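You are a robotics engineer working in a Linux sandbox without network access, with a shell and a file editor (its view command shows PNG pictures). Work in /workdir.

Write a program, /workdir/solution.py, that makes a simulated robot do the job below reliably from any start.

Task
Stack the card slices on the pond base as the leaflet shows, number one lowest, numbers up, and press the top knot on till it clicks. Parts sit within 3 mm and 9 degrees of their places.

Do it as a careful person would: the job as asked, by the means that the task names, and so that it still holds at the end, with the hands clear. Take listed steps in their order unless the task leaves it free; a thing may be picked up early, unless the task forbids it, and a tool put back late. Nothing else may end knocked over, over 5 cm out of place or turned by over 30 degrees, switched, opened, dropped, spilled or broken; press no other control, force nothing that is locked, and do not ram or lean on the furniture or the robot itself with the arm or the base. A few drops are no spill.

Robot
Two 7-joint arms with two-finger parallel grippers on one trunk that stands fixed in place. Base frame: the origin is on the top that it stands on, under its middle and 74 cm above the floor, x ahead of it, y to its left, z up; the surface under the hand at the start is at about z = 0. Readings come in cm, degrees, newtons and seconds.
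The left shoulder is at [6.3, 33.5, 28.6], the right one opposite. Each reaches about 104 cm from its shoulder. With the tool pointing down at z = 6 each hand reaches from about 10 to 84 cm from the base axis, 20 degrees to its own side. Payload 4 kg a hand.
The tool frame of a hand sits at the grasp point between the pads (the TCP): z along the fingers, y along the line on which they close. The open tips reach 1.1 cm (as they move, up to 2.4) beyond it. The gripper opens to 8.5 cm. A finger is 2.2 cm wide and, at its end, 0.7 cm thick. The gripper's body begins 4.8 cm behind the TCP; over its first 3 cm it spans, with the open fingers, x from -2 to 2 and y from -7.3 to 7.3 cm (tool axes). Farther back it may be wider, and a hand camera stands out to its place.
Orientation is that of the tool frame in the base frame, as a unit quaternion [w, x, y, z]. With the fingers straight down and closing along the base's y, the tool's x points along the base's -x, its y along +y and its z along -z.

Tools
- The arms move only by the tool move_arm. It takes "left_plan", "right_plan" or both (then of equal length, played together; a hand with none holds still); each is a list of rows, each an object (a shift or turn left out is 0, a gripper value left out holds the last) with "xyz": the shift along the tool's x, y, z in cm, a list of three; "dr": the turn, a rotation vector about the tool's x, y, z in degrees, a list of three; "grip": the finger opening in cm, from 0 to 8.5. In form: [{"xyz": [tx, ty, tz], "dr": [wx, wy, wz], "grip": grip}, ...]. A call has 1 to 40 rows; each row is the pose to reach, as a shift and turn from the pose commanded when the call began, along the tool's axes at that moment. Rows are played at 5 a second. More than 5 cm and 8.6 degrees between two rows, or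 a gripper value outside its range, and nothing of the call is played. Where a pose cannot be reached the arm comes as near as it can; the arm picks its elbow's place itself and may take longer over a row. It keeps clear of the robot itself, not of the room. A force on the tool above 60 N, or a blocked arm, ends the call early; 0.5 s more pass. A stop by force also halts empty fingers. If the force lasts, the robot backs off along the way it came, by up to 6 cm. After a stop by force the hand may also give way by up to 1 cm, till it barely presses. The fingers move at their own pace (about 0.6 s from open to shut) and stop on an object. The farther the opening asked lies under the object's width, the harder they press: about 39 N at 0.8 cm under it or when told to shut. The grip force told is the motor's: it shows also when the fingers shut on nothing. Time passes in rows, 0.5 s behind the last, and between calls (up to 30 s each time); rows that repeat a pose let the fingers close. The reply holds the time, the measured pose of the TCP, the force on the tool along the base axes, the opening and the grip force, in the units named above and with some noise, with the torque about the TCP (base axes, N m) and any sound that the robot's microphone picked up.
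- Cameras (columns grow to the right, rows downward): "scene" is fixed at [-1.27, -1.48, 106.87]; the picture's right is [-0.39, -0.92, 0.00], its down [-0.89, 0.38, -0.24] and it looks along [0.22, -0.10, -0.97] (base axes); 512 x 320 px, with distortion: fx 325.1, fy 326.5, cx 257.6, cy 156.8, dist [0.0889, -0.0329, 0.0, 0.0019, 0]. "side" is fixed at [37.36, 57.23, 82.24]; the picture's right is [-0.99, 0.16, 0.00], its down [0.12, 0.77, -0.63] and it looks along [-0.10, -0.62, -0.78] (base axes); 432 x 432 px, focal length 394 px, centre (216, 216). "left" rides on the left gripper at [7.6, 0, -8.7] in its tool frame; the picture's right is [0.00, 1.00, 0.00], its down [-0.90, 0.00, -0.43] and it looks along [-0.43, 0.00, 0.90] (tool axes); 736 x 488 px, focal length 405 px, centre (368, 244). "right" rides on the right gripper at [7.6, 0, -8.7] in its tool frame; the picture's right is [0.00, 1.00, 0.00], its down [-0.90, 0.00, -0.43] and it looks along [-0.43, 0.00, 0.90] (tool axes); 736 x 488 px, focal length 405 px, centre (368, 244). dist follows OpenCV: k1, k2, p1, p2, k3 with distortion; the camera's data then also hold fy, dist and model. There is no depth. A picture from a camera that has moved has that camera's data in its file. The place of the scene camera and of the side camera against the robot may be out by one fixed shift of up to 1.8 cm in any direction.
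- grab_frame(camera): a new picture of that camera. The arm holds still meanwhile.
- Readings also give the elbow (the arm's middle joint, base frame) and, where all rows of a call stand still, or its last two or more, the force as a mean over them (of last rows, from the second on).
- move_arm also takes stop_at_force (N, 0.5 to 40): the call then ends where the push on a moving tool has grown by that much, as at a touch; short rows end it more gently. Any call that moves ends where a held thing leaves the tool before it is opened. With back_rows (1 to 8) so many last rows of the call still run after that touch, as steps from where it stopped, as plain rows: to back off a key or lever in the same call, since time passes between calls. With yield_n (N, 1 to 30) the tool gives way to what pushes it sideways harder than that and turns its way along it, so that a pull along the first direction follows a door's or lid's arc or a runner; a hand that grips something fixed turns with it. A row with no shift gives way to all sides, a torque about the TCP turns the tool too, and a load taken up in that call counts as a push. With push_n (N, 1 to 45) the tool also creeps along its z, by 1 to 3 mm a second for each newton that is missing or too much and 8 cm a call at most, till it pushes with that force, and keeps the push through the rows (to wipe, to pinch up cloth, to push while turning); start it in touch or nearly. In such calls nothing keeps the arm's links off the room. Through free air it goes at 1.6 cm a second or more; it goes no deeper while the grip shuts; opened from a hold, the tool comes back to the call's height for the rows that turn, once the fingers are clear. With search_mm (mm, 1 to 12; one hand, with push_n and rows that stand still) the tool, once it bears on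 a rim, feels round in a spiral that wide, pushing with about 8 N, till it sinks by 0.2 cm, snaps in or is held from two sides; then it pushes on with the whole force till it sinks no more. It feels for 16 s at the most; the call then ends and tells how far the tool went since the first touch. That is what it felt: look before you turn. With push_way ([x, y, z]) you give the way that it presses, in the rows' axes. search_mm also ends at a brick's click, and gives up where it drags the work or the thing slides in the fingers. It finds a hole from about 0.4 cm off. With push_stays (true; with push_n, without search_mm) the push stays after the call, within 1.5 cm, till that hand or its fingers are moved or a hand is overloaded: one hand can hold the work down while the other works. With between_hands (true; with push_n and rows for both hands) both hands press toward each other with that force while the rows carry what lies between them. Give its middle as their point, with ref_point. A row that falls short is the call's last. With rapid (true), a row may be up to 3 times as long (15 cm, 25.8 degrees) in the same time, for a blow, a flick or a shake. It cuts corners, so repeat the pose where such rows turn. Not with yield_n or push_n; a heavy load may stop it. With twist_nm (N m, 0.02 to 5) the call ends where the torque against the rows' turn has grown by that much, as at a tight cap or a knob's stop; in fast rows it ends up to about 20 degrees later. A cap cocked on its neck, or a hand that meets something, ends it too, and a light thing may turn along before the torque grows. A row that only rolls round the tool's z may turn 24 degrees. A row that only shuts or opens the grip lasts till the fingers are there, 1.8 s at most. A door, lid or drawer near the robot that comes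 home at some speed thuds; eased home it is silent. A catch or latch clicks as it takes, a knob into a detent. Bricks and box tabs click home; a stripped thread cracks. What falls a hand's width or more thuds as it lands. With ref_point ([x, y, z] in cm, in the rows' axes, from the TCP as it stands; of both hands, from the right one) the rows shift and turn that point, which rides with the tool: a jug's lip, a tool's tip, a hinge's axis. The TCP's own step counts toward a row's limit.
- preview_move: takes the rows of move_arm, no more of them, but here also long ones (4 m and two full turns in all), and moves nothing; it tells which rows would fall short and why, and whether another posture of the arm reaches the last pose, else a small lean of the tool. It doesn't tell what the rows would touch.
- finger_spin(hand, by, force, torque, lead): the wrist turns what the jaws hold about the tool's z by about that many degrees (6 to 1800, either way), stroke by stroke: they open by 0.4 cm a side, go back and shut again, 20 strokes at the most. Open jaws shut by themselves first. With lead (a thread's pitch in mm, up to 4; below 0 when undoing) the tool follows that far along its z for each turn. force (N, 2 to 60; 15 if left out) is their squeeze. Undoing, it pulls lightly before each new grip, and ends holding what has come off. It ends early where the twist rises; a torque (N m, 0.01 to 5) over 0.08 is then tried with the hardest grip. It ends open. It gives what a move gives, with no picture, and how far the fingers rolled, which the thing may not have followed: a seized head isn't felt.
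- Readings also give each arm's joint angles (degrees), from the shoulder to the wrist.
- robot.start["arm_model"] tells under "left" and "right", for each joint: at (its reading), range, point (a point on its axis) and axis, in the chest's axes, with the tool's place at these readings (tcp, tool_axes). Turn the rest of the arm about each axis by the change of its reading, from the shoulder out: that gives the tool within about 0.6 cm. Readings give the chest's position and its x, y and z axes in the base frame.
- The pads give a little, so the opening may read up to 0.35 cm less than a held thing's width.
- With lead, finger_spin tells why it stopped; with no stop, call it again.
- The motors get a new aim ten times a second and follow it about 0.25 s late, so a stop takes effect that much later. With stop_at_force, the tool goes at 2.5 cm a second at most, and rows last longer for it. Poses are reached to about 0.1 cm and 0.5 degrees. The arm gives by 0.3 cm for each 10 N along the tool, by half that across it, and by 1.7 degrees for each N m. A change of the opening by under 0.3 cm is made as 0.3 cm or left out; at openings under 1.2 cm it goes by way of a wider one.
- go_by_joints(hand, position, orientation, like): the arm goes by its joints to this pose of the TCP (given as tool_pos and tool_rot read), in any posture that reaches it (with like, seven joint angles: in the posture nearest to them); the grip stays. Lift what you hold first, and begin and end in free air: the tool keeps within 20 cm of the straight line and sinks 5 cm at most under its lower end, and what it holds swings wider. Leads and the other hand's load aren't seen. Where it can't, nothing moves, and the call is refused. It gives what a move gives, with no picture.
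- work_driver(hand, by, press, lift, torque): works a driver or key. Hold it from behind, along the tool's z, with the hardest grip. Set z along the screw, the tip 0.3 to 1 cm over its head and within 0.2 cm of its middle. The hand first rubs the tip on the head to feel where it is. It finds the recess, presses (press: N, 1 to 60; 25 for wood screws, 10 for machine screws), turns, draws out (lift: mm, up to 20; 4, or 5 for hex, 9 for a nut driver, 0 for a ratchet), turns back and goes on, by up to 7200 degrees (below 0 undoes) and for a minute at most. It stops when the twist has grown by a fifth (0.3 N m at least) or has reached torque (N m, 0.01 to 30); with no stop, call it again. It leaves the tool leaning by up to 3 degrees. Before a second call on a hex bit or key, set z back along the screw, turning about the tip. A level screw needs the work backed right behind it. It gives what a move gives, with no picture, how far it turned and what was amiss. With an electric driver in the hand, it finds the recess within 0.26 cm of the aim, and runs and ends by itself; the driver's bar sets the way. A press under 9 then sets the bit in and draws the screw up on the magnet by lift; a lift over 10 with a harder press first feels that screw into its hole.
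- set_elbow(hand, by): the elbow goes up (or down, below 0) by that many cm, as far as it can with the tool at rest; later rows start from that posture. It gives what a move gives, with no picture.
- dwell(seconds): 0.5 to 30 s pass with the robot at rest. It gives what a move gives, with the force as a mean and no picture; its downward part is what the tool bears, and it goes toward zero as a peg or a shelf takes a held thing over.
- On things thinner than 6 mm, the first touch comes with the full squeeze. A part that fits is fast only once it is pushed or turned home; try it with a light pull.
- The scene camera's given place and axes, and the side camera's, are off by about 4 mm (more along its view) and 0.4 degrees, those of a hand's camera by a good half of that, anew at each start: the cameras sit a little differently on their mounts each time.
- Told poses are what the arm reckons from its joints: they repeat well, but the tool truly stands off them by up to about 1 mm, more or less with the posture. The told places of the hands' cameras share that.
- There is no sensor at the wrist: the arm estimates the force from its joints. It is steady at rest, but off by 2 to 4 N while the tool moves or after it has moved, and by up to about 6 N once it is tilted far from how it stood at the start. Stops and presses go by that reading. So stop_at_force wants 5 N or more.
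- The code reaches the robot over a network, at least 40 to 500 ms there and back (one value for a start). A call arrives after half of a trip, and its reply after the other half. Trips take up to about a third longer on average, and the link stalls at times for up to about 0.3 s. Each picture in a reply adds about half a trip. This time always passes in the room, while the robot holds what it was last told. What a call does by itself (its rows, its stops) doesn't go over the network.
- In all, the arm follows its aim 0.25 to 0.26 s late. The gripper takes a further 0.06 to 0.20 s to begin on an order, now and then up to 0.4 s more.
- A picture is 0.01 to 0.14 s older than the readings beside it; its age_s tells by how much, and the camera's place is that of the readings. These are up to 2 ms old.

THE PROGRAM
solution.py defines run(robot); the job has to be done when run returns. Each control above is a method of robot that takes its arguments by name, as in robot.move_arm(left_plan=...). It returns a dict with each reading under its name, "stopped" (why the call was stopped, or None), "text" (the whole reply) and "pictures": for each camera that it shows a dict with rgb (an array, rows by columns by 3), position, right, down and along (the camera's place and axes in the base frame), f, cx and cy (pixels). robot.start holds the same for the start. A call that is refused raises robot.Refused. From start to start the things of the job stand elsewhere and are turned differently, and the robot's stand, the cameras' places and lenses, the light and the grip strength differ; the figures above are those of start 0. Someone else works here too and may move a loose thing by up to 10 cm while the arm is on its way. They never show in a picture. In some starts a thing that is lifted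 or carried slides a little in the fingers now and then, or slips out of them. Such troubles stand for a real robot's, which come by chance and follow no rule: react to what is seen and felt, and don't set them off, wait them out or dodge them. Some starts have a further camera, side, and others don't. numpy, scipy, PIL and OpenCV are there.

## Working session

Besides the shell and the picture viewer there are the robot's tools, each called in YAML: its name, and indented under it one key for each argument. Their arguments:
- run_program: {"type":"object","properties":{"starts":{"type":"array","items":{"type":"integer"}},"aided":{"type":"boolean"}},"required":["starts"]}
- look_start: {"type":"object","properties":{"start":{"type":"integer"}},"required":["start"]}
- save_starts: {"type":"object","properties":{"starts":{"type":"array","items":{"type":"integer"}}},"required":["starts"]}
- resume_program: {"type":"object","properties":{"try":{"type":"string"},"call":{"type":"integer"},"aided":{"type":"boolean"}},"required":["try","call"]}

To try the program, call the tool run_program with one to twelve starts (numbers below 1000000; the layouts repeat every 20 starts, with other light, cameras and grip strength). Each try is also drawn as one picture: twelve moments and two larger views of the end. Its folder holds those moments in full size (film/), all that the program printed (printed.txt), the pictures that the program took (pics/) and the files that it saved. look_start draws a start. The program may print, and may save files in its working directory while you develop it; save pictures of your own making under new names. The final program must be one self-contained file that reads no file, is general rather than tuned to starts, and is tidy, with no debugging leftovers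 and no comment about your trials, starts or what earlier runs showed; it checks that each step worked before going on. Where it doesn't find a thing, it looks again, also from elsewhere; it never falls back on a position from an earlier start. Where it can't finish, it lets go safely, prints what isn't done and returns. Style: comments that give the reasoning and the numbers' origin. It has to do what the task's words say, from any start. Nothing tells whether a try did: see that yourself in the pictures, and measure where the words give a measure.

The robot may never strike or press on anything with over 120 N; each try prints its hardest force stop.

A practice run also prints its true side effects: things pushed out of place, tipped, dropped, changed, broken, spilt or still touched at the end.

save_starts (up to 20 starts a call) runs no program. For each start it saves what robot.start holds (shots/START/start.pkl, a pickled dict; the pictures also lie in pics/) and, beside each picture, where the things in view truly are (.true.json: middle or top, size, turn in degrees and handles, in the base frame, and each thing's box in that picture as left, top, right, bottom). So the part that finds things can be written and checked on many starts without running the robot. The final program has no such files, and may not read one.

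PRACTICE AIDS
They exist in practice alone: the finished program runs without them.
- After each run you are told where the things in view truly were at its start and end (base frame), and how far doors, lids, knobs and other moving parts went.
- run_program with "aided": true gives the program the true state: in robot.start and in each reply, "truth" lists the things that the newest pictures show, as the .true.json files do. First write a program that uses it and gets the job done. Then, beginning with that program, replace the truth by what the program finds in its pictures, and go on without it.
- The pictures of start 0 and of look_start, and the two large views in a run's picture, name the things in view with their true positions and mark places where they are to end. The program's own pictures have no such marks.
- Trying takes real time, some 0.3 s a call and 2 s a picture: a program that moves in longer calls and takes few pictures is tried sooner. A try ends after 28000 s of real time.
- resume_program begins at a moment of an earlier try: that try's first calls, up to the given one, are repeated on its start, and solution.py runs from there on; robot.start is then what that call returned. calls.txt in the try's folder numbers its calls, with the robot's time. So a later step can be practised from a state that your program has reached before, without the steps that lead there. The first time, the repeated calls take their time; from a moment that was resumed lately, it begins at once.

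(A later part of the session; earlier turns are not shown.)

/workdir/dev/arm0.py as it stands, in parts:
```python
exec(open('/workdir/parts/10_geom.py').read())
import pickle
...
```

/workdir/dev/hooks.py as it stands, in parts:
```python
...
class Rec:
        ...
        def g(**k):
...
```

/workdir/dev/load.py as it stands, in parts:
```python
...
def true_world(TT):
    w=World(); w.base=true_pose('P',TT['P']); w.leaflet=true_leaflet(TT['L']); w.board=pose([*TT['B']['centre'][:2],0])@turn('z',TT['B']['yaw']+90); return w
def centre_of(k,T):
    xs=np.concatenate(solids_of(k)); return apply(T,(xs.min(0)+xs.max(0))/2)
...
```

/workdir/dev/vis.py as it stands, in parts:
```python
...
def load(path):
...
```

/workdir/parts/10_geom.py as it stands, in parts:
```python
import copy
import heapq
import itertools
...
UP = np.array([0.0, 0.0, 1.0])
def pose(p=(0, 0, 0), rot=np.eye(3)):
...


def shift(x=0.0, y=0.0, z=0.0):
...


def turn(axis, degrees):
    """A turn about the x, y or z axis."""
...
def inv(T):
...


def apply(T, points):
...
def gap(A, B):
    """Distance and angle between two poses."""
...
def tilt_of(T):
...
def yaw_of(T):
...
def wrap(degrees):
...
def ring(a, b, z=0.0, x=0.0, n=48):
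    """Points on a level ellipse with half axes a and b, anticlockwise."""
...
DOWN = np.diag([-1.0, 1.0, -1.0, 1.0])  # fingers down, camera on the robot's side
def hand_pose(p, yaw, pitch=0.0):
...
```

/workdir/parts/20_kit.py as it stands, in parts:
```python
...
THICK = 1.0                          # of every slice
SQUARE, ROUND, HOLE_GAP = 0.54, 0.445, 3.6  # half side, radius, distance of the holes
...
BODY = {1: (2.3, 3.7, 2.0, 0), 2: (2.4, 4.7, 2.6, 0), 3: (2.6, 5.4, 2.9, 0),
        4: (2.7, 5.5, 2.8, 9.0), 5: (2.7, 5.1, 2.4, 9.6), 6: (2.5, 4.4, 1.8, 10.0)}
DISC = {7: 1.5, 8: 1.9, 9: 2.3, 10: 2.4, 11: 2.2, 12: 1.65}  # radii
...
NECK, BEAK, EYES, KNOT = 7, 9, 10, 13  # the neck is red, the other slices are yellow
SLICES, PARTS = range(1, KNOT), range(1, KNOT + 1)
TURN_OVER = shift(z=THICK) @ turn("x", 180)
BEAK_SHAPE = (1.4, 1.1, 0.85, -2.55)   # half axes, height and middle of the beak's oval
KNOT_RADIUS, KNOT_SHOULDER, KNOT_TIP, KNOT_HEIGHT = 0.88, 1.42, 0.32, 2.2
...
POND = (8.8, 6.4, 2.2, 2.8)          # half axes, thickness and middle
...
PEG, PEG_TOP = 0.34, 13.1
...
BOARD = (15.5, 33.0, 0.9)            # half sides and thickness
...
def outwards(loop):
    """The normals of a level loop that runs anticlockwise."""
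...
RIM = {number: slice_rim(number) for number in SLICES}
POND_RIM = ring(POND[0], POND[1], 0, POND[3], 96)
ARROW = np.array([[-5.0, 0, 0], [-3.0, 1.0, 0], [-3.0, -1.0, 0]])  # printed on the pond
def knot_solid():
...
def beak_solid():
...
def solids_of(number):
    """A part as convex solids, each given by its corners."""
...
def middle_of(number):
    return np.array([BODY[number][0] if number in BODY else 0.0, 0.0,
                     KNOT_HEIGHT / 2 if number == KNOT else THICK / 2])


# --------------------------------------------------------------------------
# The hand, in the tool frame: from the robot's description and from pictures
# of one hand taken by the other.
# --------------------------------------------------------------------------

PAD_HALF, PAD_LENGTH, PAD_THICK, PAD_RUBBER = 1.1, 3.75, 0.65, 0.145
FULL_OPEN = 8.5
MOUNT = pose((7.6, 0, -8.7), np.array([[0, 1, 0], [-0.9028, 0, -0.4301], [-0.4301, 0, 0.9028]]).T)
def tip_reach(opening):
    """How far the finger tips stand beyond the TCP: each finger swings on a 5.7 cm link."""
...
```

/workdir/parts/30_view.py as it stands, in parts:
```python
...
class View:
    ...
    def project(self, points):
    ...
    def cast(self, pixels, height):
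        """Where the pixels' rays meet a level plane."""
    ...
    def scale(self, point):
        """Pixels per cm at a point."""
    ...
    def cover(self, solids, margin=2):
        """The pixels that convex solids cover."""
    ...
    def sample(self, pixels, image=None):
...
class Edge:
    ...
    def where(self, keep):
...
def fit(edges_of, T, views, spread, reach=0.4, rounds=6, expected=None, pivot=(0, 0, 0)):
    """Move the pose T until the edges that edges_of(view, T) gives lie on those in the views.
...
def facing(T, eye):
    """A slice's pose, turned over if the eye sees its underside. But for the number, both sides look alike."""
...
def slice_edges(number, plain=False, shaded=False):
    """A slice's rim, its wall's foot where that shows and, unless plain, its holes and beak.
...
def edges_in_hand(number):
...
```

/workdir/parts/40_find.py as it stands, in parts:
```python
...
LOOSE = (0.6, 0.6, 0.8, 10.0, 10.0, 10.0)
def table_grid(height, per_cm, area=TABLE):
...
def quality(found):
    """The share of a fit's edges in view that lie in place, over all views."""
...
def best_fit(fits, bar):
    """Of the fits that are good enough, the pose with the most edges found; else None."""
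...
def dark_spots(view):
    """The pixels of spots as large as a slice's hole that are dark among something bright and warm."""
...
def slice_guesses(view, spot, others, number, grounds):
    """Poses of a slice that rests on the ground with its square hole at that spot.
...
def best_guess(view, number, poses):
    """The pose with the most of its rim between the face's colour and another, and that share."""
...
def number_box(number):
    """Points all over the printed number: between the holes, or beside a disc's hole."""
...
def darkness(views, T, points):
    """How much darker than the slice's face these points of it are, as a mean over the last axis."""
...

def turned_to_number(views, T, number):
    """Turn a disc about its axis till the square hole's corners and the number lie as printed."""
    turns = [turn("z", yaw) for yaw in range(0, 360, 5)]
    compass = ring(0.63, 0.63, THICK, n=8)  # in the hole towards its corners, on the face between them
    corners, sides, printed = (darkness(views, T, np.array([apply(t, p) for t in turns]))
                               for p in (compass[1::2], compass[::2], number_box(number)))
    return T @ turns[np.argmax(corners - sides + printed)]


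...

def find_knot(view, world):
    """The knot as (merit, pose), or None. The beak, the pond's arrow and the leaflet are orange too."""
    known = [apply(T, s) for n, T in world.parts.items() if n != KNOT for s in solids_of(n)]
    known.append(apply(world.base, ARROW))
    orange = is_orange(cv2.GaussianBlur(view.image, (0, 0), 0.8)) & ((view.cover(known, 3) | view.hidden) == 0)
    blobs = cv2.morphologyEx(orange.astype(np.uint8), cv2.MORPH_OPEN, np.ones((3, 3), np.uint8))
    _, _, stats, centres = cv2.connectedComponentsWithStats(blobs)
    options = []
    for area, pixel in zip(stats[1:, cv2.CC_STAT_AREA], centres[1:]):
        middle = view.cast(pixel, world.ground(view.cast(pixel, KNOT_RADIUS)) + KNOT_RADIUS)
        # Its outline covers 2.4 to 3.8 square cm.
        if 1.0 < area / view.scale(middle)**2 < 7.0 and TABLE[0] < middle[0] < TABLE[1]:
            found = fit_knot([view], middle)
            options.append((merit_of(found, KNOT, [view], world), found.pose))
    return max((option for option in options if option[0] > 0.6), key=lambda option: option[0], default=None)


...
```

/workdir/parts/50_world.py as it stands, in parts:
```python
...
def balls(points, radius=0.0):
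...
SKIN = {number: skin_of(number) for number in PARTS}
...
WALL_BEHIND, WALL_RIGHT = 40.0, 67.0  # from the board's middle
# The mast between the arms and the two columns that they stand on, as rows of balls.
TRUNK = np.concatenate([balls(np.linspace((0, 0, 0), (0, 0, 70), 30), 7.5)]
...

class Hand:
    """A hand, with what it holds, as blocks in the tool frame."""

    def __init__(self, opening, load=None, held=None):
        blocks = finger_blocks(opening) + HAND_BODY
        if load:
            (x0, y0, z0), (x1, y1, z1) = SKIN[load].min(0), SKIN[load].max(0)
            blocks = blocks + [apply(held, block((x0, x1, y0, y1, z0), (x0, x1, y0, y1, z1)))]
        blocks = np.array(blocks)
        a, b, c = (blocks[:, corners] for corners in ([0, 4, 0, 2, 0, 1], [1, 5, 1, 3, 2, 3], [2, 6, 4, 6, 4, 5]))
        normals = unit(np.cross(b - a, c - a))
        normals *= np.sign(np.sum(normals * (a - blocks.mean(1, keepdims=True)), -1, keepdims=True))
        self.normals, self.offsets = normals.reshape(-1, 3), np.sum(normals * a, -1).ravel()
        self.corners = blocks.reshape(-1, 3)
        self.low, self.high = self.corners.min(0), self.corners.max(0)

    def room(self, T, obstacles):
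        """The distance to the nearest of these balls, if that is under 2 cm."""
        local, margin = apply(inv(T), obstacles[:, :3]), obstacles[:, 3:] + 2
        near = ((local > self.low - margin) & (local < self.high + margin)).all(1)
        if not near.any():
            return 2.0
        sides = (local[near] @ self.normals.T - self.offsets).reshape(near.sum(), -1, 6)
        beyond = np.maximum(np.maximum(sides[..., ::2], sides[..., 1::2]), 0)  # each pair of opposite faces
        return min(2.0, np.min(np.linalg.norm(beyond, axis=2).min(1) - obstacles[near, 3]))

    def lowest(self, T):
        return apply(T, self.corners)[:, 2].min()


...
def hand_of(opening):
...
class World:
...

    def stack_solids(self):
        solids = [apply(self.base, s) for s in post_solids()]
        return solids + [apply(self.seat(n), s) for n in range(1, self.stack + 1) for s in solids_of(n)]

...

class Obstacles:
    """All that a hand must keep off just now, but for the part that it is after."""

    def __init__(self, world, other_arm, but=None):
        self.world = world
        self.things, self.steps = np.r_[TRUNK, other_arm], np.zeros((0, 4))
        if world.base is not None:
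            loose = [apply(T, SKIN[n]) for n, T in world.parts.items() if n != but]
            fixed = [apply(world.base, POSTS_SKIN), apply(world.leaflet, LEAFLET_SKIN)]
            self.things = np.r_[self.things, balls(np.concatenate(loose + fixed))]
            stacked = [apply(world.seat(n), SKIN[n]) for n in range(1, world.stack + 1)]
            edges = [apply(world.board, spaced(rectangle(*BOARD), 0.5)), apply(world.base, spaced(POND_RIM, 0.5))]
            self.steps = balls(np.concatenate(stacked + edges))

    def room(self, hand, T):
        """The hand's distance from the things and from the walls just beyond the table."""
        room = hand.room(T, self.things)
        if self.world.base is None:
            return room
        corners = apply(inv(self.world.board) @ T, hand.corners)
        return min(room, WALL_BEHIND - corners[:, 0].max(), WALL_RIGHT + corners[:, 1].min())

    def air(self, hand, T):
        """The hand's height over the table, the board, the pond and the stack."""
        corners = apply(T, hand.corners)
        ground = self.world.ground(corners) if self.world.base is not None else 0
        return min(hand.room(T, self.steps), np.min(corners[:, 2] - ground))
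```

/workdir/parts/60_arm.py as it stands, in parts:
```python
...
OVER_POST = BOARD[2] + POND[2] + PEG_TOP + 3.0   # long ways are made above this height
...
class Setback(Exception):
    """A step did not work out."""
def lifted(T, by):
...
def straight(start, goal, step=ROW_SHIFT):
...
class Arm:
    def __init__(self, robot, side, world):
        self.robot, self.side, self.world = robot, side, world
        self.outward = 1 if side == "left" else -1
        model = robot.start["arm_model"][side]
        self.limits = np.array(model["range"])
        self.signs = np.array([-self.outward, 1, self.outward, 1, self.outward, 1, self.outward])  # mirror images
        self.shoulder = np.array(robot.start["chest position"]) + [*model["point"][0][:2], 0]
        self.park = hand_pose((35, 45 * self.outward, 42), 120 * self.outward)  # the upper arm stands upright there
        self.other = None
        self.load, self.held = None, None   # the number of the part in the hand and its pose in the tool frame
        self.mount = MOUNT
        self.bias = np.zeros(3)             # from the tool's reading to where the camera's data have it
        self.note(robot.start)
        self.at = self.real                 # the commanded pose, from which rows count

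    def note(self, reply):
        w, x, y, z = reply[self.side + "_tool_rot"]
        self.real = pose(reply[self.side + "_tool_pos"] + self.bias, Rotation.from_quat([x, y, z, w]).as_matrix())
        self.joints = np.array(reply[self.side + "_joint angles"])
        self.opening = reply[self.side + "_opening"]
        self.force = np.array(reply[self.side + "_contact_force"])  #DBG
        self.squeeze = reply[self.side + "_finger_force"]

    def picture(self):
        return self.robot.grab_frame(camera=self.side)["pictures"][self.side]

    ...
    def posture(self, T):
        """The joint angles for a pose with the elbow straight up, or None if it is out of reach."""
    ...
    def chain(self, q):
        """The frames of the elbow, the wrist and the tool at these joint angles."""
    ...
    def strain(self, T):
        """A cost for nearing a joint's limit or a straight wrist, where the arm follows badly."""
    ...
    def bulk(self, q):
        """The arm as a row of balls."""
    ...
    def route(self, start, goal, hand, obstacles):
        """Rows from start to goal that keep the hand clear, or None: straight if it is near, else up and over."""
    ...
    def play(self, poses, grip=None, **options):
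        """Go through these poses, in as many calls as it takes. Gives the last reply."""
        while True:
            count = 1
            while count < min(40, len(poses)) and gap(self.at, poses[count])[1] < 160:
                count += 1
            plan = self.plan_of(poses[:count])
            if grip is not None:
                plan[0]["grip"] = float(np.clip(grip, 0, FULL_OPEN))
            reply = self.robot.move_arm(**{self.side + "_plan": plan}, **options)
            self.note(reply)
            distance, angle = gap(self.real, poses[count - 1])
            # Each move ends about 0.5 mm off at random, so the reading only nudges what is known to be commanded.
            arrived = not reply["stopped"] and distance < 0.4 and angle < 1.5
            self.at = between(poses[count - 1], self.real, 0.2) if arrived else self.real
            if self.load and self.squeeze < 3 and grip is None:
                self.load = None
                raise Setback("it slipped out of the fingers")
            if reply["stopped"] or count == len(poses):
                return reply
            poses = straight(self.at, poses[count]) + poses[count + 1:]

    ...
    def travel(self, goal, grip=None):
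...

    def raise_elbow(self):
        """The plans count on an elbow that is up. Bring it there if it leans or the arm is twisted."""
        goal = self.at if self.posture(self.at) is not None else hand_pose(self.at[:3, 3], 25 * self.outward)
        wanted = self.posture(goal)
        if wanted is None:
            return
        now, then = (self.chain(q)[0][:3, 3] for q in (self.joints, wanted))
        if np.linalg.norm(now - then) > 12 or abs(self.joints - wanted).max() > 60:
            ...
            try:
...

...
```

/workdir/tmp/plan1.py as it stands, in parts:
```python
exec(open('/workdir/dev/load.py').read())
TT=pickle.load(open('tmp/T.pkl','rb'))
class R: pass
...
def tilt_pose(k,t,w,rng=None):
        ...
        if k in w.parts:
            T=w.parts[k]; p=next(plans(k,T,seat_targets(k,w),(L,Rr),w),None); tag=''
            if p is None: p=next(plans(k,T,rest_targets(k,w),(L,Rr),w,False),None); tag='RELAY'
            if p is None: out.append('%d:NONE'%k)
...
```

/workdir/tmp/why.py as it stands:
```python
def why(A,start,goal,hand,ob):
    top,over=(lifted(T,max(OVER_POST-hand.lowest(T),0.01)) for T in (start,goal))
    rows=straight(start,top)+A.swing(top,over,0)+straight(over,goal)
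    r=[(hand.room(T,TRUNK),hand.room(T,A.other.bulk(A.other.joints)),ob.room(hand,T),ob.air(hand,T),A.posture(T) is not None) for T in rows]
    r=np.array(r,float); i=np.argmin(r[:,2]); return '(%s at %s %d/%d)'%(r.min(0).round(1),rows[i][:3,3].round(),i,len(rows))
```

View /workdir/tmp/m.png

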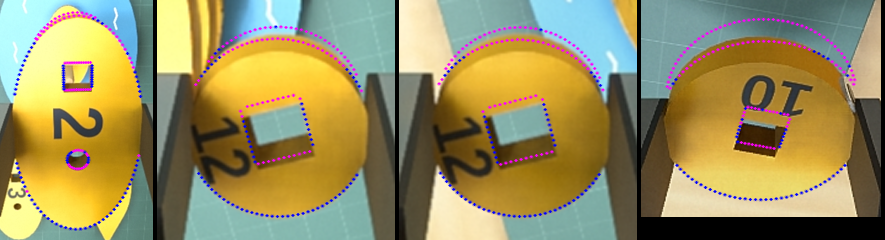

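```bash
cd /workdir; cp -r parts tmp/parts_007; python3 - <<'E'
p='parts/40_find.py'; s=open(p).read()
old=s[s.index('def turned_to_number('):s.index('def find_knot(')]
new='''def number_shows(view, T, number):
    """Whether the number is printed on this side of a slice; None if its place is hidden."""
    pixels = view.project(apply(T, number_box(number)))
    shown = view.shows(pixels)
    if shown.mean() < 0.7:
        return None
    dark, light = np.percentile(view.sample(pixels)[shown, 0], (8, 90))
    # Far print blurs: its contrast is over 0.012 for each pixel per cm, that of a shadow under 0.007.
    return 1 - dark / (light + 1) > min(0.01 * view.scale(T[:3, 3]), 0.33)


def is_orange(colours):
    """Between red and yellow in hue, and far more saturated than the wood."""
    red, green, blue = np.moveaxis(colours, -1, 0)
    hue = (green - blue) / np.maximum(red - blue, 1)
    return (red > 80) & (red - blue > 0.45 * red) & (hue > 0.15) & (hue < 0.58)


def beak_shows(views, T):
    """The share of the beak's top that is orange, if the slice lies like this."""
    top = apply(T, ring(0.4, 0.4, BEAK_SHAPE[2], -3.1, 8))
    return max(is_orange(view.sample(view.project(top))).mean() for view in views)


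def turned_to_number(views, T, number):
    """Turn a disc about its axis till the square hole's corners, the number and a beak lie as they should."""
    turns = [turn("z", yaw) for yaw in range(0, 360, 5)]
    compass = ring(0.63, 0.63, THICK, n=8)  # in the hole towards its corners, on the face between them
    corners, sides, printed = (darkness(views, T, np.array([apply(t, p) for t in turns]))
                               for p in (compass[1::2], compass[::2], number_box(number)))
    beak = [0.2 * beak_shows(views, T @ t) for t in turns] if number == BEAK else 0
    return T @ turns[np.argmax(corners - sides + printed + beak)]


def fit_slice(views, T, number, spread=LOOSE, reach=0.4):
    """Fit a slice of which the place is roughly known, but not which side is up, nor a disc's heading."""
    T, pivot = facing(T, views[-1].eye), middle_of(number)
    if number in DISC:
        plain = fit(slice_edges(number, plain=True), T, views, spread, reach, 4, pivot=pivot).pose
        T, reach = turned_to_number(views, plain, number), 0.15
    found = fit(slice_edges(number), T, views, spread, reach, pivot=pivot)
    shows = [number_shows(view, found.pose, number) for view in views]
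    if not any(shows) and any(answer is not None for answer in shows):
        found.pose = found.pose @ TURN_OVER
    return found


def merit_of(found, number, views, world):
    """How sure it is that a fit shows this part: about 1 for the right one, under 0.6 for none."""
    # A slice of nearly the same size fits too, but then it floats or is sunk in.
    merit = quality(found) - 0.2 * max(abs(world.air_under(number, found.pose)) - 0.3, 0)
    if number == BEAK:
        merit += 0.4 * beak_shows(views, found.pose) - 0.2
    return merit - 0.4 * (1 - found.seen.max())


def grounds_at(view, spot, world):
    """The heights of the surfaces on which a slice with its hole at that spot may rest."""
    near = np.concatenate([view.cast(spot, z) + ring(2.5, 2.5, n=8) for z in (1.5, 4.0, 6.5, 9.5)])
    heights = world.support(near)
    heights = heights[near[:, 2] - heights < 2.6]
    # What lies on the pond or the stack may as well lean against it from the board.
    return np.unique(np.r_[heights, min(heights.min(), BOARD[2])].round(1))


def find_slices(view, numbers, world):
    """The slices with these numbers that a view shows, as {number: (merit, pose)}."""
    spots = dark_spots(view)
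    places = [view.cast(spot, 1.5) for spot in spots]
    options = []
    for spot, place in zip(spots, places):
        others = [s for s, p in zip(spots, places) if 0.5 < np.linalg.norm(p - place) / HOLE_GAP < 1.6]
        grounds = grounds_at(view, spot, world)
        guesses = {n: slice_guesses(view, spot, others, n, grounds) for n in numbers if others or n in DISC}
        guesses = {n: best_guess(view, n, poses) for n, poses in guesses.items() if len(poses)}
        bar = max([0.4] + [0.8 * score for _, score in guesses.values()])
        options += [(score, n, spot, T) for n, (T, score) in guesses.items() if score >= bar]
    fits, taken = [], np.zeros_like(view.hidden)
    for _, number, spot, T in sorted(options, key=lambda option: -option[0]):
        if view.shows(spot, taken):
            found = fit_slice([view], T, number)
            fits.append((merit_of(found, number, [view], world), number, spot, found.pose))
            if number in BODY and fits[-1][0] > 0.93:  # no need to try its number and round hole too
                taken |= view.cover([apply(found.pose, solids_of(number)[0])])
    chosen, taken = {}, np.zeros_like(view.hidden)
    for merit, number, spot, T in sorted(fits, key=lambda entry: -entry[0]):
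        if merit > 0.55 and number not in chosen and view.shows(spot, taken):
            chosen[number] = (merit, T)
            taken |= view.cover([apply(T, solids_of(number)[0])])
    return chosen


'''
s=s.replace(old,new)
s=s.replace('''    known.append(apply(world.base, ARROW))
''','''    known += [apply(world.base, ARROW), apply(world.seat(KNOT), knot_solid())]
    known += [apply(world.seat(BEAK), beak_solid())] if world.stack >= BEAK else []
''')
s+='''

def find_on_post(views, number, world):
    """The pose of a part that has the post through its hole, whether down on its seat or stuck on the way; or None."""
    seat, spread = world.seat(number), (0.08, 0.08, 0.5, 3.0, 3.0, 3.0)
    edges_of = knot_edges if number == KNOT else slice_edges(number, shaded=True)
    fits = []
    for height in np.arange(0, world.post_top()[2] - seat[2, 3], 0.4):
        found = fit(edges_of, shift(z=height) @ seat, views, spread, 0.25)
        if world.on_post(found.pose) and found.pose[2, 3] > seat[2, 3] - 0.4:  # lower, it is the slice before
            fits.append(found)
            if quality(found) > 0.8:
                break
    return best_fit(fits, 0.6)


def find_in_hand(view, number, held):
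    """Fit a part between the fingers. It may have slid along the pads, by up to about 1 cm."""
    spread, pivot, fits = (0.3, 0.1, 0.3, 3.0, 6.0, 6.0), middle_of(number), []
    for along, out in ((0, 0), (0.5, 0), (-0.5, 0), (0, 0.5), (0.6, 0.5), (-0.6, 0.5), (1.1, 0.3), (-1.1, 0.3)):
        T = shift(along, 0, out) @ held
        # The lit face's edges lead the fit home from farther off than edges of any kind.
        starts = [T] if number == KNOT else [T, fit(slice_edges(number), T, [view], spread, 0.4, pivot=pivot).pose]
        fits += [fit(edges_in_hand(number), start, [view], spread, 0.25, 8, pivot=pivot) for start in starts]
        if max(map(quality, fits)) > 0.85:
            break
    return max(fits, key=quality)
'''
open(p,'w').write(s)

p='parts/50_world.py'; s=open(p).read()
old=s[s.index('    def stack_solids(self):'):s.index('class Obstacles:')]
new='''    def stacked(self):
        return [(number, self.seat(number)) for number in PARTS[:self.stack]]

    def post_top(self):
        return apply(self.base, PEG_TOP * UP)

    def on_post(self, T):
        x, y, z = (inv(self.base) @ T)[:3, 3]
        return np.hypot(x, y) < 0.4 and z < PEG_TOP

    def ground(self, points):
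        """The height of the table, the board or the pond under these points."""
        on_board = (abs(apply(inv(self.board), points)[..., :2]) < BOARD[:2]).all(-1)
        oval = (apply(inv(self.base), points)[..., :2] - [POND[3], 0]) / POND[:2]
        return np.where(np.sum(oval**2, -1) < 1, BOARD[2] + POND[2], on_board * BOARD[2])

    def support(self, points, loose=()):
        """The same, but counting the stack and these loose slices, each (number, pose)."""
        height = self.ground(points)
        for number, T in [*self.stacked(), *loose]:
            if number != KNOT:
                local, normals = apply(inv(face_up(T)), points), outwards(RIM[number])
                within = (local @ normals.T - np.sum(RIM[number] * normals, 1)).max(1) < -0.1
                top = points[:, 2] - local[:, 2] + THICK
                height = np.where(within & (local[:, 2] > 0.1), np.maximum(height, top), height)
        return height

    def air_under(self, number, T):
        """The gap between a part and what it should rest on; below 0 it would be sunk in."""
        if self.on_post(T) and T[2, 3] > self.seat(number)[2, 3] - 0.4:
            return 0.0
        # A part that is noted at the very same place is this one under another number, not one beneath it.
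        beneath = [(n, P) for n, P in self.parts.items()
                   if n != number and 1.5 < np.linalg.norm(centre_of(n, P) - centre_of(number, T)) < 12]
        points = apply(T, SKIN[number])
        return np.min(points[:, 2] - self.support(points, beneath))


'''
s=s.replace(old,new)
s=s.replace("stacked = [apply(world.seat(n), SKIN[n]) for n in range(1, world.stack + 1)]","stacked = [apply(T, SKIN[n]) for n, T in world.stacked()]")
open(p,'w').write(s)

p='parts/20_kit.py'; s=open(p).read()
s=s.replace('''                     KNOT_HEIGHT / 2 if number == KNOT else THICK / 2])
''','''                     KNOT_HEIGHT / 2 if number == KNOT else THICK / 2])


def centre_of(number, T):
    return apply(T, middle_of(number))


def face_up(T):
    return T if T[2, 2] > 0 else T @ TURN_OVER
''')
open(p,'w').write(s)
p='dev/load.py'; s=open(p).read(); s=s.replace("def centre_of(k,T):","def box_centre(k,T):"); open(p,'w').write(s)
E
grep -n centre_of tmp/*.py | head -3
cat > parts/70_plan.py <<'E'

# --------------------------------------------------------------------------
# Choosing a grasp that works both where a part lies and where it has to go.
# --------------------------------------------------------------------------

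HOVER, LOOK = 5.0, 13.0   # distances from which the hand looks at a part before it takes it
RELEASE = 0.9             # how much wider than a part the fingers open to let it go
STEEPEST = 62.0           # the smallest disc falls flat from a tilt under 90 - atan(1 / 3) = 71 degrees


class Grasp:
    """The tool's pose in a part's frame, the width between the pads and a cost for how poorly it holds."""

    def __init__(self, tool, width, cost=0.0, exact=True):
        self.tool, self.width, self.cost = tool, width, cost
        self.exact = exact  # else it only serves to lay the part down somewhere better


def pitched(pitch, width):
    """The tool pitched about the closing line, camera upwards, with the pads' lowest corners at height 0.

    A pitched pad reaches deep only near that corner, so the line of touch (x = 0) is put there.
    """
    side, inset = (1 if pitch >= 0 else -1), np.interp(abs(pitch), (0, 10, 20, 45, 70), (PAD_HALF, 0.8, 0.5, 0, -0.5))
    return shift(side * inset) @ turn("y", pitch) @ DOWN @ shift(side * PAD_HALF, 0, -tip_reach(width))


def slice_grasps(number, T):
    """Slices are taken by their edge where they are widest; anywhere else the fingers would squeeze them out."""
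    upper = inv(T) @ face_up(T)
    up = (T @ upper)[2, :3]
    if number in BODY:
        headings, width = (0, 180), 2 * BODY[number][2]
    else:
        level = np.degrees(np.arctan2(up[1], up[0]))  # closing along the line that it leans about
        headings, width = [*range(0, 360, 15), level, level + 180], 2 * DISC[number]
    for heading in headings:
        frame = upper @ shift(*middle_of(number)) @ turn("z", heading)
        slope = np.degrees(np.arcsin((T @ frame)[2, 1]))
        # A pad must not rest on an eye, which stands 38 degrees off the beak's line.
        cost = 4 * (number == EYES and 7 < abs(wrap(2 * heading)) / 2 < 70)
        for roll in [0] + ([-slope / 2, -0.75 * slope, -slope] if abs(slope) > 6 else []):
            sin, cos = abs(np.sin(np.radians(roll))), np.cos(np.radians(roll))
            across = width * cos + THICK * sin
            # Pitched farther with the camera down, the hand would see the slice edge on.
            for pitch in (-30, -20, -10, 0, 10, 20, 30, 40, 50, 55, 60, 65):
                for bite in (0.82, 0.62, 0.42):  # how far down the wall the pads reach
                    tool = frame @ turn("x", roll) @ shift(z=THICK / 2 - bite - width / 2 * sin) @ pitched(pitch, across)
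                    yield Grasp(tool, across, cost + 0.06 * abs(pitch) + 0.4 * abs(roll) + 14 * (0.82 - bite),
                                exact=T[2, 2] > 0 and abs(roll) < 8 and bite > 0.5)


def knot_grasps(T):
    """The knot is taken across its barrel, with the pads clear of its foot; failing that, any way."""
    reach, barrel = tip_reach(2 * KNOT_RADIUS), np.outer(np.linspace(0, KNOT_SHOULDER, 15), UP)
    up = np.degrees(np.arctan2(T[2, 1], T[2, 0]))
    pad = np.array([(-PAD_HALF, 0, reach), (PAD_HALF, 0, reach)])
    for round_it in ((0, -15, 15, -30, 30) if tilt_of(T) > 30 else range(0, 360, 30)):
        for slant in range(0, 101, 10):  # between the fingers and the knot's axis
            for flip in (0, 180):
                axes = turn("y", slant) @ DOWN @ turn("z", flip)
                for beyond in (0.7, 0.5):  # how far the pads pass the knot's axis
                    corners = apply(axes, pad)
                    place = shift(-beyond - corners[:, 0].min() if slant else 0, 0, 0.2 - corners[:, 2].min())
                    tool = turn("z", up + round_it) @ place @ axes
                    line = apply(inv(tool), barrel)
                    touch = KNOT_SHOULDER * np.mean((abs(line[:, 0]) < PAD_HALF - 0.1) & (line[:, 2] < reach - 0.1))
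                    if touch > 0.4:
                        yield Grasp(tool, 2 * KNOT_RADIUS, 5 * (1.2 - touch) + 0.02 * slant + 5 * (0.7 - beyond))
    for yaw in range(0, 360, 15):
        frame = inv(T) @ pose(centre_of(KNOT, T)) @ turn("z", yaw)
        skew, width = abs(frame[2, 1]), np.ptp(apply(inv(frame), knot_solid())[:, 1])  # skew 1: from end to end
        for pitch in (0, -15, 15, -30, 30, 45):
            for beyond in (0.65, 0.4):
                cost = 25 * skew * (1 - skew) + 3 * skew + 0.06 * abs(pitch) + 10 * (0.65 - beyond)
                yield Grasp(frame @ shift(z=-beyond) @ pitched(pitch, width), width, cost, exact=False)


def seat_targets(number, world):
    """For a grasp, the poses on the post as (cost, pose). The knot is round and may sit any way round."""
    seats = [(0, world.seat(number) @ turn("z", yaw)) for yaw in (range(0, 360, 15) if number == KNOT else [0])]
    return lambda grasp: seats


def rest_targets(number, world):
    """For a grasp, the poses in which to let the part go on the most open spot of the board.

    A slice that lay face down is stood on its edge and a little beyond, so that it falls face up.
    """
    spots = apply(world.board, table_grid(BOARD[2], 0.5, (-8, 8, -26, 26)).reshape(-1, 3))
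    things = [apply(T, SKIN[n][::5]) for n, T in world.parts.items() if n != number] + [apply(world.base, POND_RIM)]
    room = np.linalg.norm(spots[:, None, :2] - np.concatenate(things)[:, :2], axis=-1).min(1)
    spot = spots[np.argmax(np.minimum(room, 12) - 0.1 * np.linalg.norm(spots - world.base[:3, 3], axis=1))]

    def targets(grasp):
        found = []
        for pitch in range(-70, 71, 5):
            T = hand_pose((0, 0, 0), 0, pitch) @ inv(grasp.tool)
            tilt = min(tilt_of(T), abs(tilt_of(T) - 90)) if number == KNOT else tilt_of(T)
            if tilt < STEEPEST:
                T = pose(-centre_of(number, T)) @ T
                bottom = apply(T, SKIN[number])[:, 2].min()
                drop = max(bottom - hand_of(grasp.width).lowest(T @ grasp.tool), 0) + 0.1
                found += [(0.1 * tilt + 2 * drop + 0.03 * abs(pitch), pose(spot + (drop - bottom) * UP) @ turn("z", yaw) @ T)
                          for yaw in range(0, 360, 30) if drop < 4]
        return sorted(found, key=lambda target: target[0])
    return targets


class Plan:
    def __init__(self, arm, grasp, opening):
        self.arm, self.grasp, self.opening = arm, grasp, opening
        self.target = self.way = None


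def backed(T, by):
    return T @ shift(z=-by)


def over_post(T, part):
    """The hand's pose T, lifted till a part that it holds at that pose is higher than the post."""
    return lifted(T, max(OVER_POST - part[2, 3], 0))


def lift_for(T, world):
    """How far a part is first lifted: a little, or clear of the post if it is on it or close by."""
    return max(OVER_POST - T[2, 3], HOVER) if np.linalg.norm((T - world.base)[:2, 3]) < 5 else HOVER


def pose_cost(arm, obstacles, hands, T, others):
    """A cost for having the hand at T and at the other poses on its way; infinite if it can't be there."""
    cost = max(arm.strain(P) for P in [T] + others)
    if cost == np.inf or min(obstacles.air(hand, T) for hand in hands) < 0.08:
        return np.inf
    room = min(obstacles.room(hands[0], P) for P in [T] + others)
    return cost + 4 * max(0.9 - room, 0) + 15 * max(0.45 - room, 0) if room > 0.1 else np.inf


def pick_cost(plan, number, T, obstacles):
    pick, hands = T @ plan.grasp.tool, (hand_of(plan.opening), hand_of(plan.grasp.width))
    cost = pose_cost(plan.arm, obstacles, hands, pick, [backed(pick, HOVER), backed(pick, LOOK), lifted(pick, LOOK)])
    return cost if cost < np.inf and hands[0].room(pick, balls(apply(T, SKIN[number]))) > 0.15 else np.inf


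def best_target(arm, obstacles, grasp, targets):
    """The cost and pose of the best of the targets, each (cost, pose), for a part held like this."""
    best, hands = (np.inf, None), (hand_of(grasp.width + RELEASE), hand_of(grasp.width))
    for cost, T in targets:
        if cost < best[0]:
            # If a finger tip lands first, the part drops the last 2 mm.
            cost += pose_cost(arm, obstacles, hands, lifted(T @ grasp.tool, 0.2), [over_post(T @ grasp.tool, T)])
            if cost < best[0]:
                best = (cost, T)
    return best


def plans(number, targets, exact, arms, world):
    """Ways to take a loose part to one of its targets, the best first."""
    T = world.parts[number]
    grasps = [g for g in (knot_grasps(T) if number == KNOT else slice_grasps(number, T)) if g.exact or not exact]
    obstacles = {arm: Obstacles(world, arm.other.bulk(arm.other.posture(arm.other.park)), number) for arm in arms}
    queue = []
    for arm in arms:
        for grasp in grasps:
            pick = T @ grasp.tool
            if pick[2, 2] < -0.35:  # the hand comes from above
                # Other things equal, the nearer arm, and a hand that need not turn far.
                cost = grasp.cost - 0.03 * arm.outward * T[1, 3] + 0.005 * gap(arm.at, pick)[1]
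                for slack, extra in ((1.6, 0), (0.7, 2)):
                    queue.append((cost + extra, len(queue), Plan(arm, grasp, min(grasp.width + slack, FULL_OPEN))))
    heapq.heapify(queue)
    while queue:  # the costs that take long to work out are added only to plans that still lead
        cost, index, plan = heapq.heappop(queue)
        arm, grasp = plan.arm, plan.grasp
        if plan.target is None:
            cost += pick_cost(plan, number, T, obstacles[arm])
            if cost < np.inf:
                extra, plan.target = best_target(arm, obstacles[arm], grasp, targets(grasp))
                if plan.target is not None:
                    heapq.heappush(queue, (cost + extra, index, plan))
            continue
        pick, place = T @ grasp.tool, plan.target @ grasp.tool
        there = arm.route(arm.at, backed(pick, LOOK), hand_of(max(plan.opening, arm.opening)), obstacles[arm])
        on = there and arm.route(lifted(pick, lift_for(T, world)), over_post(place, plan.target),
                                 Hand(grasp.width, number, inv(grasp.tool)), obstacles[arm])
        if on:
            plan.way = there + straight(there[-1], pick) + on + straight(on[-1], place)
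            yield plan


def drags(number, arms, world):
    """Ways to draw a part into the open with the shut fingers on its top, as (arm, from, to), the best first."""
    T, obstacles = world.parts[number], {arm: arm.obstacles(number) for arm in arms}
    skin, middle = apply(T, SKIN[number]), centre_of(number, T)
    top = np.r_[middle[:2], skin[np.linalg.norm(skin[:, :2] - middle[:2], axis=1) < 1.3, 2].max()]
    near = np.r_[obstacles[arms[0]].things, obstacles[arms[0]].steps]
    near = near[(near[:, 2] > skin[:, 2].min() + 0.4) & (near[:, 2] - near[:, 3] < top[2] + 4)]

    def openness(way):
        rooms = [np.min(np.linalg.norm(skin[::3, None, :2] + share * way[:2] - near[:, :2], axis=-1) - near[:, 3])
                 for share in np.linspace(0.2, 1, 5)]
        return np.minimum(rooms, 4).mean() - 0.05 * np.linalg.norm(middle + way - world.board[:3, 3])

    way, options = max(ring(5, 5, n=16), key=openness), []
    for arm, yaw, pitch in itertools.product(arms, range(0, 360, 30), (0, -20, 20, 40)):
        start = pose(top) @ turn("z", yaw) @ pitched(pitch, 0)
        end = pose(way) @ start
        cost = pose_cost(arm, obstacles[arm], [hand_of(0)], start, [end, backed(start, HOVER), backed(end, LOOK)])
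        options.append((cost + 0.1 * abs(pitch) - 0.03 * arm.outward * top[1], arm, start, end))
    return [option[1:] for option in sorted(options, key=lambda option: option[0]) if option[0] < np.inf]
E
python3 - <<'E'
p='/workdir/parts/60_arm.py'; s=open(p).read()
s=s.replace('''self.park = hand_pose((35, 45 * self.outward, 42), 120 * self.outward)  # the upper arm stands upright there''',
'''# Nearer the shoulder the upper arm would stand upright, and the elbow could swing out any way from there.
        self.park = hand_pose((47, 40 * self.outward, 42), 110 * self.outward)''')
s=s.replace('''        self.load, self.held = None, None   # the number of the part in the hand and its pose in the tool frame
''','''        self.load, self.held = None, None   # the number of the part in the hand and its pose in the tool frame
        self.sounds = ""                    # all that was heard
''')
s=s.replace('''        self.squeeze = reply[self.side + "_finger_force"]
''','''        self.squeeze = reply[self.side + "_finger_force"]
        self.sounds += str(reply.get("heard") or "")
''')
s=s.replace('''            reply = self.robot.move_arm(**{self.side + "_plan": plan}, **options)
            self.note(reply)
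''','''            reply = self.order(self.robot.move_arm, **{self.side + "_plan": plan}, **options)
''')
s=s.replace('''            if self.load and self.squeeze < 3 and grip is None:
''','''            if self.load and (self.squeeze < 3 or "left the tool" in (reply["stopped"] or "")):
''')
s=s.replace('''    def picture(self):''','''    def order(self, control, **arguments):
        try:
            reply = control(**arguments)
        except self.robot.Refused as refusal:
            raise Setback(f"the robot refused ({refusal})") from refusal
        self.note(reply)
        return reply

    def picture(self):''')
old=s[s.index('    def raise_elbow(self):'):]
new='''    def elbow_off(self, wanted):
        return gap(self.chain(self.joints)[0], self.chain(wanted)[0])[0]

    def raise_elbow(self):
        """The plans count on an elbow that is up, but it drifts as the arm moves, and a wall is near."""
        wanted = self.posture(self.at)
        if wanted is not None and self.elbow_off(wanted) > 9:
            with contextlib.suppress(Setback):
                self.order(self.robot.set_elbow, hand=self.side, by=20)
                self.at = self.real

    def untwist(self):
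        """Bring an arm that is in another posture into the usual one. The hand swings, so it must be high up."""
        goal = self.at if self.posture(self.at) is not None else hand_pose(self.at[:3, 3], 25 * self.outward)
        wanted = self.posture(goal)
        if wanted is not None and (self.elbow_off(wanted) > 12 or abs(self.joints - wanted).max() > 60):
            x, y, z, w = Rotation.from_matrix(goal[:3, :3]).as_quat()
            with contextlib.suppress(Setback):
                self.order(self.robot.go_by_joints, hand=self.side, position=goal[:3, 3].tolist(),
                           orientation=[w, x, y, z], like=wanted.tolist())
                self.at = self.real

    def retire(self):
        if gap(self.at, self.park)[0] > 2:
            self.travel(self.park)
            self.raise_elbow()
            self.untwist()
'''
s=s.replace(old,new); open(p,'w').write(s)
p='/workdir/parts/10_geom.py'; s=open(p).read(); s=s.replace("import copy\n","import contextlib\nimport copy\n"); open(p,'w').write(s)
p='/workdir/tmp/plan1.py'; s=open(p).read()
s=s.replace("plans(k,T,seat_targets(k,w),(L,Rr),w)","plans(k,seat_targets(k,w),True,(L,Rr),w)").replace("plans(k,T,rest_targets(k,w),(L,Rr),w,False)","plans(k,rest_targets(k,w),False,(L,Rr),w)")
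open(p,'w').write(s)
E
time bash tmp/p.sh; sort -n tmp/o0 tmp/o1 | head -5
```

```text
tmp/det1.py:15:        print('  ',len(dark_spots(v)),'%.1f %.1f'%(t1-t0,time.time()-t1),' '.join('%d:%.2f/%.1f/%d/%d'%(k,quality(f),np.linalg.norm(centre_of(k,f.pose)-TT[k]['centre']),wrap(yaw_of(f.pose)-TT[k]['yaw']) if k<13 else 0,tilt_of(f.pose)-TT[k]['tilt']) for k,f in sorted(F.items()) if k in TT),'MISS',vis_)
tmp/det2.py:17:                n+=1; T=F[k][1]; e=(np.linalg.norm(centre_of(k,T)-c),wrap(yaw_of(T)-TT[k]['yaw']) if k<13 else 0,tilt_of(T)-TT[k]['tilt'])
0 3:RELAYR2/30/25
1 
2 
3 
4 13:RELAYL4/0/5 9s
5 1:NONE | 13:RELAYR7/15/10 10s
6 
7 13:RELAYL7/15/20 10s
8 
9 1:NONE
10 2:NONE
11 
12 
13 
14 
15 6:RELAYR15/18/10n
16 13:RELAYR9/30/25 11s
17 13:RELAYL9/30/20 13s
18 13:RELAYR3/12/10 11s
19 
0 1:L2/30/30 2:R1/10/10 3:RELAYR2/30/25 4:L1/10/10 5:L1/10/10 6:L1/10/10 7:R1/20/20 8:L2/30/30 9:L0/0/0 10:R2/30/30 11:L0/0/0 12:R1/10/10 13:L3/8/80 19s
1 1:L2/30/30 2:R1/10/10 3:L1/20/20 4:L1/10/10 5:R1/10/10 6:L1/10/10 7:R1/20/20 8:L1/20/20 9:L0/0/0 10:R1/10/10 11:L0/0/0 12:R0/0/0 13:L2/10/100 6s
2 1:L2/30/30 2:R1/10/10 3:L3/10/10 4:L1/10/10 5:L1/10/10 6:L1/10/10 7:R1/20/20 8:L2/30/30 9:L0/0/0 10:L2/30/30 11:L0/14/0 12:R0/0/0 13:L2/0/90 9s
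3 1:L2/30/30 2:R5/30/30n 3:L1/20/20 4:L1/10/10 5:L1/10/10 6:L1/10/10 7:R1/21/20 8:L1/20/20 9:L0/0/0 10:R1/20/20 11:L1/19/10 12:R0/29/0 13:R2/10/100 8s
4 1:L2/30/30 2:R1/10/10 3:L3/10/10 4:L1/10/10 5:R1/10/10 6:L1/10/10 7:R1/20/20 8:L2/30/30 9:L0/0/0 10:R1/10/10 11:L0/19/0 12:R0/0/0 13:RELAYL4/0/5 9s
real	1m47.409s
user	3m12.215s
sys	0m1.346s
```

```bash
cd /workdir; cat > tmp/why2.py <<'E'
exec(open('/workdir/tmp/plan1.py').read().split('for i in range(int')[0])
import collections
def setup(i,k):
    r=R(); r.start=pickle.load(open('shots/%d/start.pkl'%i,'rb')); w=true_world(TT[i])
    L,Rr=Arm(r,'left',w),Arm(r,'right',w); L.other=Rr; Rr.other=L
    for A in (L,Rr): A.at=A.park; A.joints=A.posture(A.park)
    w.parts={n:tilt_pose(n,TT[i][n],w) for n in range(k,14) if n in TT[i]}; w.stack=k-1
    return w,L,Rr
def why(w,L,Rr,k):
    T=w.parts[k]; print('part',k,T[:3,3],'yaw %.0f tilt %.0f'%(yaw_of(T),tilt_of(T)),'up',T[2,:3],'base',w.base[:3,3],'leaf',w.leaflet[:2,3],'board',w.board[:2,3])
    for arm in (L,Rr):
        ob=arm.obstacles(k)
        for g in slice_grasps(k,T):
            if not g.exact: continue
            pk=T@g.tool; hands=(hand_of(g.width+.7),hand_of(g.width)); Ps=[pk,backed(pk,5),backed(pk,13),lifted(pk,13)]
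            pl=w.seat(k)@g.tool
            st=[arm.strain(P) for P in Ps]
            if max(st)<np.inf: print(arm.side[0],'c%.1f'%g.cost,'z',pk[:3,2].round(2),'x',pk[:3,0].round(1),'strain %.1f'%max(st),'air %.2f'%min(ob.air(h,pk) for h in hands),'room',np.round([ob.room(hands[0],P) for P in Ps],1),'seat %.1f'%best_target(arm,ob,g,[(0,w.seat(k))])[0])
if __name__=='__main__' and len(sys.argv)>2:
    w,L,Rr=setup(int(sys.argv[1]),int(sys.argv[2])); why(w,L,Rr,int(sys.argv[2]))
E
python3 tmp/why2.py 9 1 | awk 'NR==1||NR%2==0' | cut -c1-150;  python3 tmp/why2.py 0 3 | awk 'NR==1||NR%2==0' | cut -c1-150 | head -24
```

```text
part 1 [17.4 32.3  0.9] yaw -90 tilt 0 up [0. 0. 1.] base [22.9 16.8  3.1] leaf [47.25 14.  ] board [27.4 14. ]
r c0.0 z [ 0.  0. -1.] x [-0.  1.  0.] strain 0.0 air 0.18 room [-2.9 -3.2 -4.9 -4.9] seat inf
r c0.6 z [-0.    0.17 -0.98] x [-0.   1.   0.2] strain 0.0 air 0.18 room [-2.6 -1.9 -0.8 -2.6] seat 5.4
r c1.2 z [-0.    0.34 -0.94] x [-0.   0.9  0.3] strain 0.1 air 0.18 room [-2.  -0.3  2.  -1.8] seat 8.6
r c1.8 z [-0.    0.5  -0.87] x [-0.   0.9  0.5] strain 1.0 air 0.18 room [-1.   1.4  2.  -1. ] seat 3.8
r c2.4 z [-0.    0.64 -0.77] x [-0.   0.8  0.6] strain 2.6 air 0.18 room [0.1 0.9 0.  0.1] seat 3.5
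r c3.0 z [-0.    0.77 -0.64] x [-0.   0.6  0.8] strain 3.9 air 0.18 room [0.3 0.  0.  1.3] seat 5.1
r c3.3 z [-0.    0.82 -0.57] x [-0.   0.6  0.8] strain 5.3 air 0.18 room [0.3 0.  0.  1.9] seat inf
part 3 [ 17.4 -19.9   0.9] yaw -90 tilt 0 up [0. 0. 1.] base [22.9 -3.2  3.1] leaf [47.25 -6.  ] board [27.4 -6. ]
l c0.6 z [ 0.    0.17 -0.98] x [-0.  -1.  -0.2] strain 0.0 air 0.18 room [-1.3 -2.8 -4.6 -4.5] seat 4.5
l c0.0 z [ 0.  0. -1.] x [-0. -1.  0.] strain 0.0 air 0.18 room [1.4 0.9 0.5 0.5] seat inf
l c0.6 z [-0.   -0.17 -0.98] x [-0.  -1.   0.2] strain 0.0 air 0.18 room [2. 2. 2. 2.] seat inf
l c1.2 z [-0.   -0.34 -0.94] x [-0.  -0.9  0.3] strain 0.7 air 0.18 room [2. 2. 2. 2.] seat inf
l c1.8 z [-0.   -0.5  -0.87] x [-0.  -0.9  0.5] strain 2.1 air 0.18 room [2. 2. 2. 2.] seat inf
l c2.4 z [-0.   -0.64 -0.77] x [-0.  -0.8  0.6] strain 3.2 air 0.18 room [1.9 2.  2.  2. ] seat inf
r c1.8 z [ 0.   -0.5  -0.87] x [-0.   0.9 -0.5] strain 0.3 air 0.18 room [2. 2. 2. 2.] seat inf
```

```bash
cd /workdir; python3 - <<'E'
p='/workdir/parts/50_world.py'; s=open(p).read()
old=s[s.index('# The mast between'):s.index('class Hand:')]
new='''# The mast between the arms, as a row of balls, and the surfaces of the two columns that the arms stand on.
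TRUNK = np.concatenate([balls(np.linspace((0, 0, 0), (0, 0, 70), 30), 7.0)]
                       + [balls(ring(4.9, 4.9, z, 6.3, 24) + [0, y, 0]) for y in (-33.5, 33.5) for z in range(0, 30, 2)])


'''
s=s.replace(old,new); open(p,'w').write(s)
E
python3 tmp/why2.py 9 1 | awk 'NR==1||NR%2==0' | cut -c1-150; python3 tmp/why2.py 10 2 | cut -c1-150 | awk 'NR==1||NR%3==0'| head -20;  python3 tmp/why2.py 15 6 | cut -c1-150 | head -1
```

```text
part 1 [17.4 32.3  0.9] yaw -90 tilt 0 up [0. 0. 1.] base [22.9 16.8  3.1] leaf [47.25 14.  ] board [27.4 14. ]
r c0.0 z [ 0.  0. -1.] x [-0.  1.  0.] strain 0.0 air 0.18 room [-2.  -3.1 -4.9 -4.9] seat inf
r c0.6 z [-0.    0.17 -0.98] x [-0.   1.   0.2] strain 0.0 air 0.18 room [ 0.3  0.5 -0.8 -1. ] seat 5.4
r c1.2 z [-0.    0.34 -0.94] x [-0.   0.9  0.3] strain 0.1 air 0.18 room [ 0.9  1.3  2.  -0.5] seat 8.6
r c1.8 z [-0.    0.5  -0.87] x [-0.   0.9  0.5] strain 1.0 air 0.18 room [1.2 1.4 2.  0.9] seat 3.8
r c2.4 z [-0.    0.64 -0.77] x [-0.   0.8  0.6] strain 2.6 air 0.18 room [0.9 0.9 0.  1.2] seat 3.5
r c3.0 z [-0.    0.77 -0.64] x [-0.   0.6  0.8] strain 3.9 air 0.18 room [0.3 0.  0.  1.9] seat 5.1
r c3.3 z [-0.    0.82 -0.57] x [-0.   0.6  0.8] strain 5.3 air 0.18 room [0.3 0.  0.  2. ] seat inf
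part 2 [ 47.99  -20.      0.844] yaw 89 tilt 20 up [-0.006  0.342  0.94 ] base [27.9  1.8  3.1] leaf [52.25 -1.  ] board [32.4 -1. ]
l c4.0 z [-0.33 -0.34 -0.88] x [ 0.1 -0.9  0.3] strain 0.0 air 0.07 room [0.  0.  0.2 2. ] seat 3.5
l c2.4 z [-0.27 -0.64 -0.72] x [ 0.2 -0.8  0.6] strain 0.0 air -0.13 room [0. 0. 0. 2.] seat 3.9
l c5.8 z [-0.23 -0.77 -0.6 ] x [ 0.3 -0.6  0.7] strain 0.0 air 0.04 room [0. 0. 0. 2.] seat 4.8
l c3.6 z [-0.19 -0.87 -0.46] x [ 0.3 -0.5  0.8] strain 0.7 air -0.16 room [0. 0. 0. 2.] seat inf
l c6.7 z [-0.16 -0.91 -0.39] x [ 0.3 -0.4  0.9] strain 1.9 air 0.01 room [0. 0. 0. 2.] seat inf
l c1.2 z [-0.33 -0.34 -0.88] x [-0.1  0.9 -0.3] strain 0.0 air -0.12 room [0.  0.  0.3 2. ] seat 4.3
r c4.6 z [-0.29  0.5  -0.82] x [-0.2 -0.9 -0.5] strain 0.0 air 0.08 room [0. 0. 2. 2.] seat inf
r c0.6 z [-0.33  0.17 -0.93] x [-0.1 -1.  -0.2] strain 0.0 air -0.11 room [0.  0.  0.3 2. ] seat inf
r c2.8 z [-0.34 -0.   -0.94] x [-0. -1.  0.] strain 0.0 air 0.07 room [0.  0.  0.4 2. ] seat inf
r c1.2 z [-0.33 -0.34 -0.88] x [ 0.1 -0.9  0.3] strain 0.0 air -0.12 room [0.  0.  0.3 2. ] seat 0.9
r c4.6 z [-0.3  -0.5  -0.81] x [ 0.2 -0.9  0.5] strain 0.7 air 0.07 room [0. 0. 0. 2.] seat 3.7
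r c1.2 z [-0.33 -0.34 -0.88] x [-0.1  0.9 -0.3] strain 0.0 air -0.12 room [0.  0.  0.3 2. ] seat 4.9
r c3.4 z [-0.34 -0.17 -0.92] x [-0.   1.  -0.2] strain 0.0 air 0.07 room [0.  0.  0.3 2. ] seat inf
r c0.6 z [-0.33  0.17 -0.93] x [0.1 1.  0.2] strain 0.0 air -0.11 room [0.  0.  0.3 2. ] seat inf
r c4.0 z [-0.32  0.34 -0.89] x [0.1 0.9 0.3] strain 0.0 air 0.08 room [0.  0.  0.3 2. ] seat inf
r c2.4 z [-0.25  0.64 -0.72] x [0.2 0.8 0.6] strain 0.0 air -0.12 room [0. 0. 2. 2.] seat inf
r c5.8 z [-0.21  0.77 -0.61] x [0.3 0.6 0.7] strain 0.4 air 0.04 room [0.  0.4 2.  2. ] seat 6.3
r c3.6 z [-0.16  0.87 -0.48] x [0.3 0.5 0.8] strain 1.2 air -0.16 room [0.  0.3 2.  2. ] seat inf
r c6.7 z [-0.13  0.91 -0.4 ] x [0.3 0.4 0.8] strain 1.5 air 0.01 room [0.  0.3 2.  2. ] seat inf
part 6 [47.837 -9.12   0.967] yaw 84 tilt 26 up [-0.053  0.435  0.899] base [27.9 11.8  3.1] leaf [52.25  9.  ] board [32.4  9. ]
```

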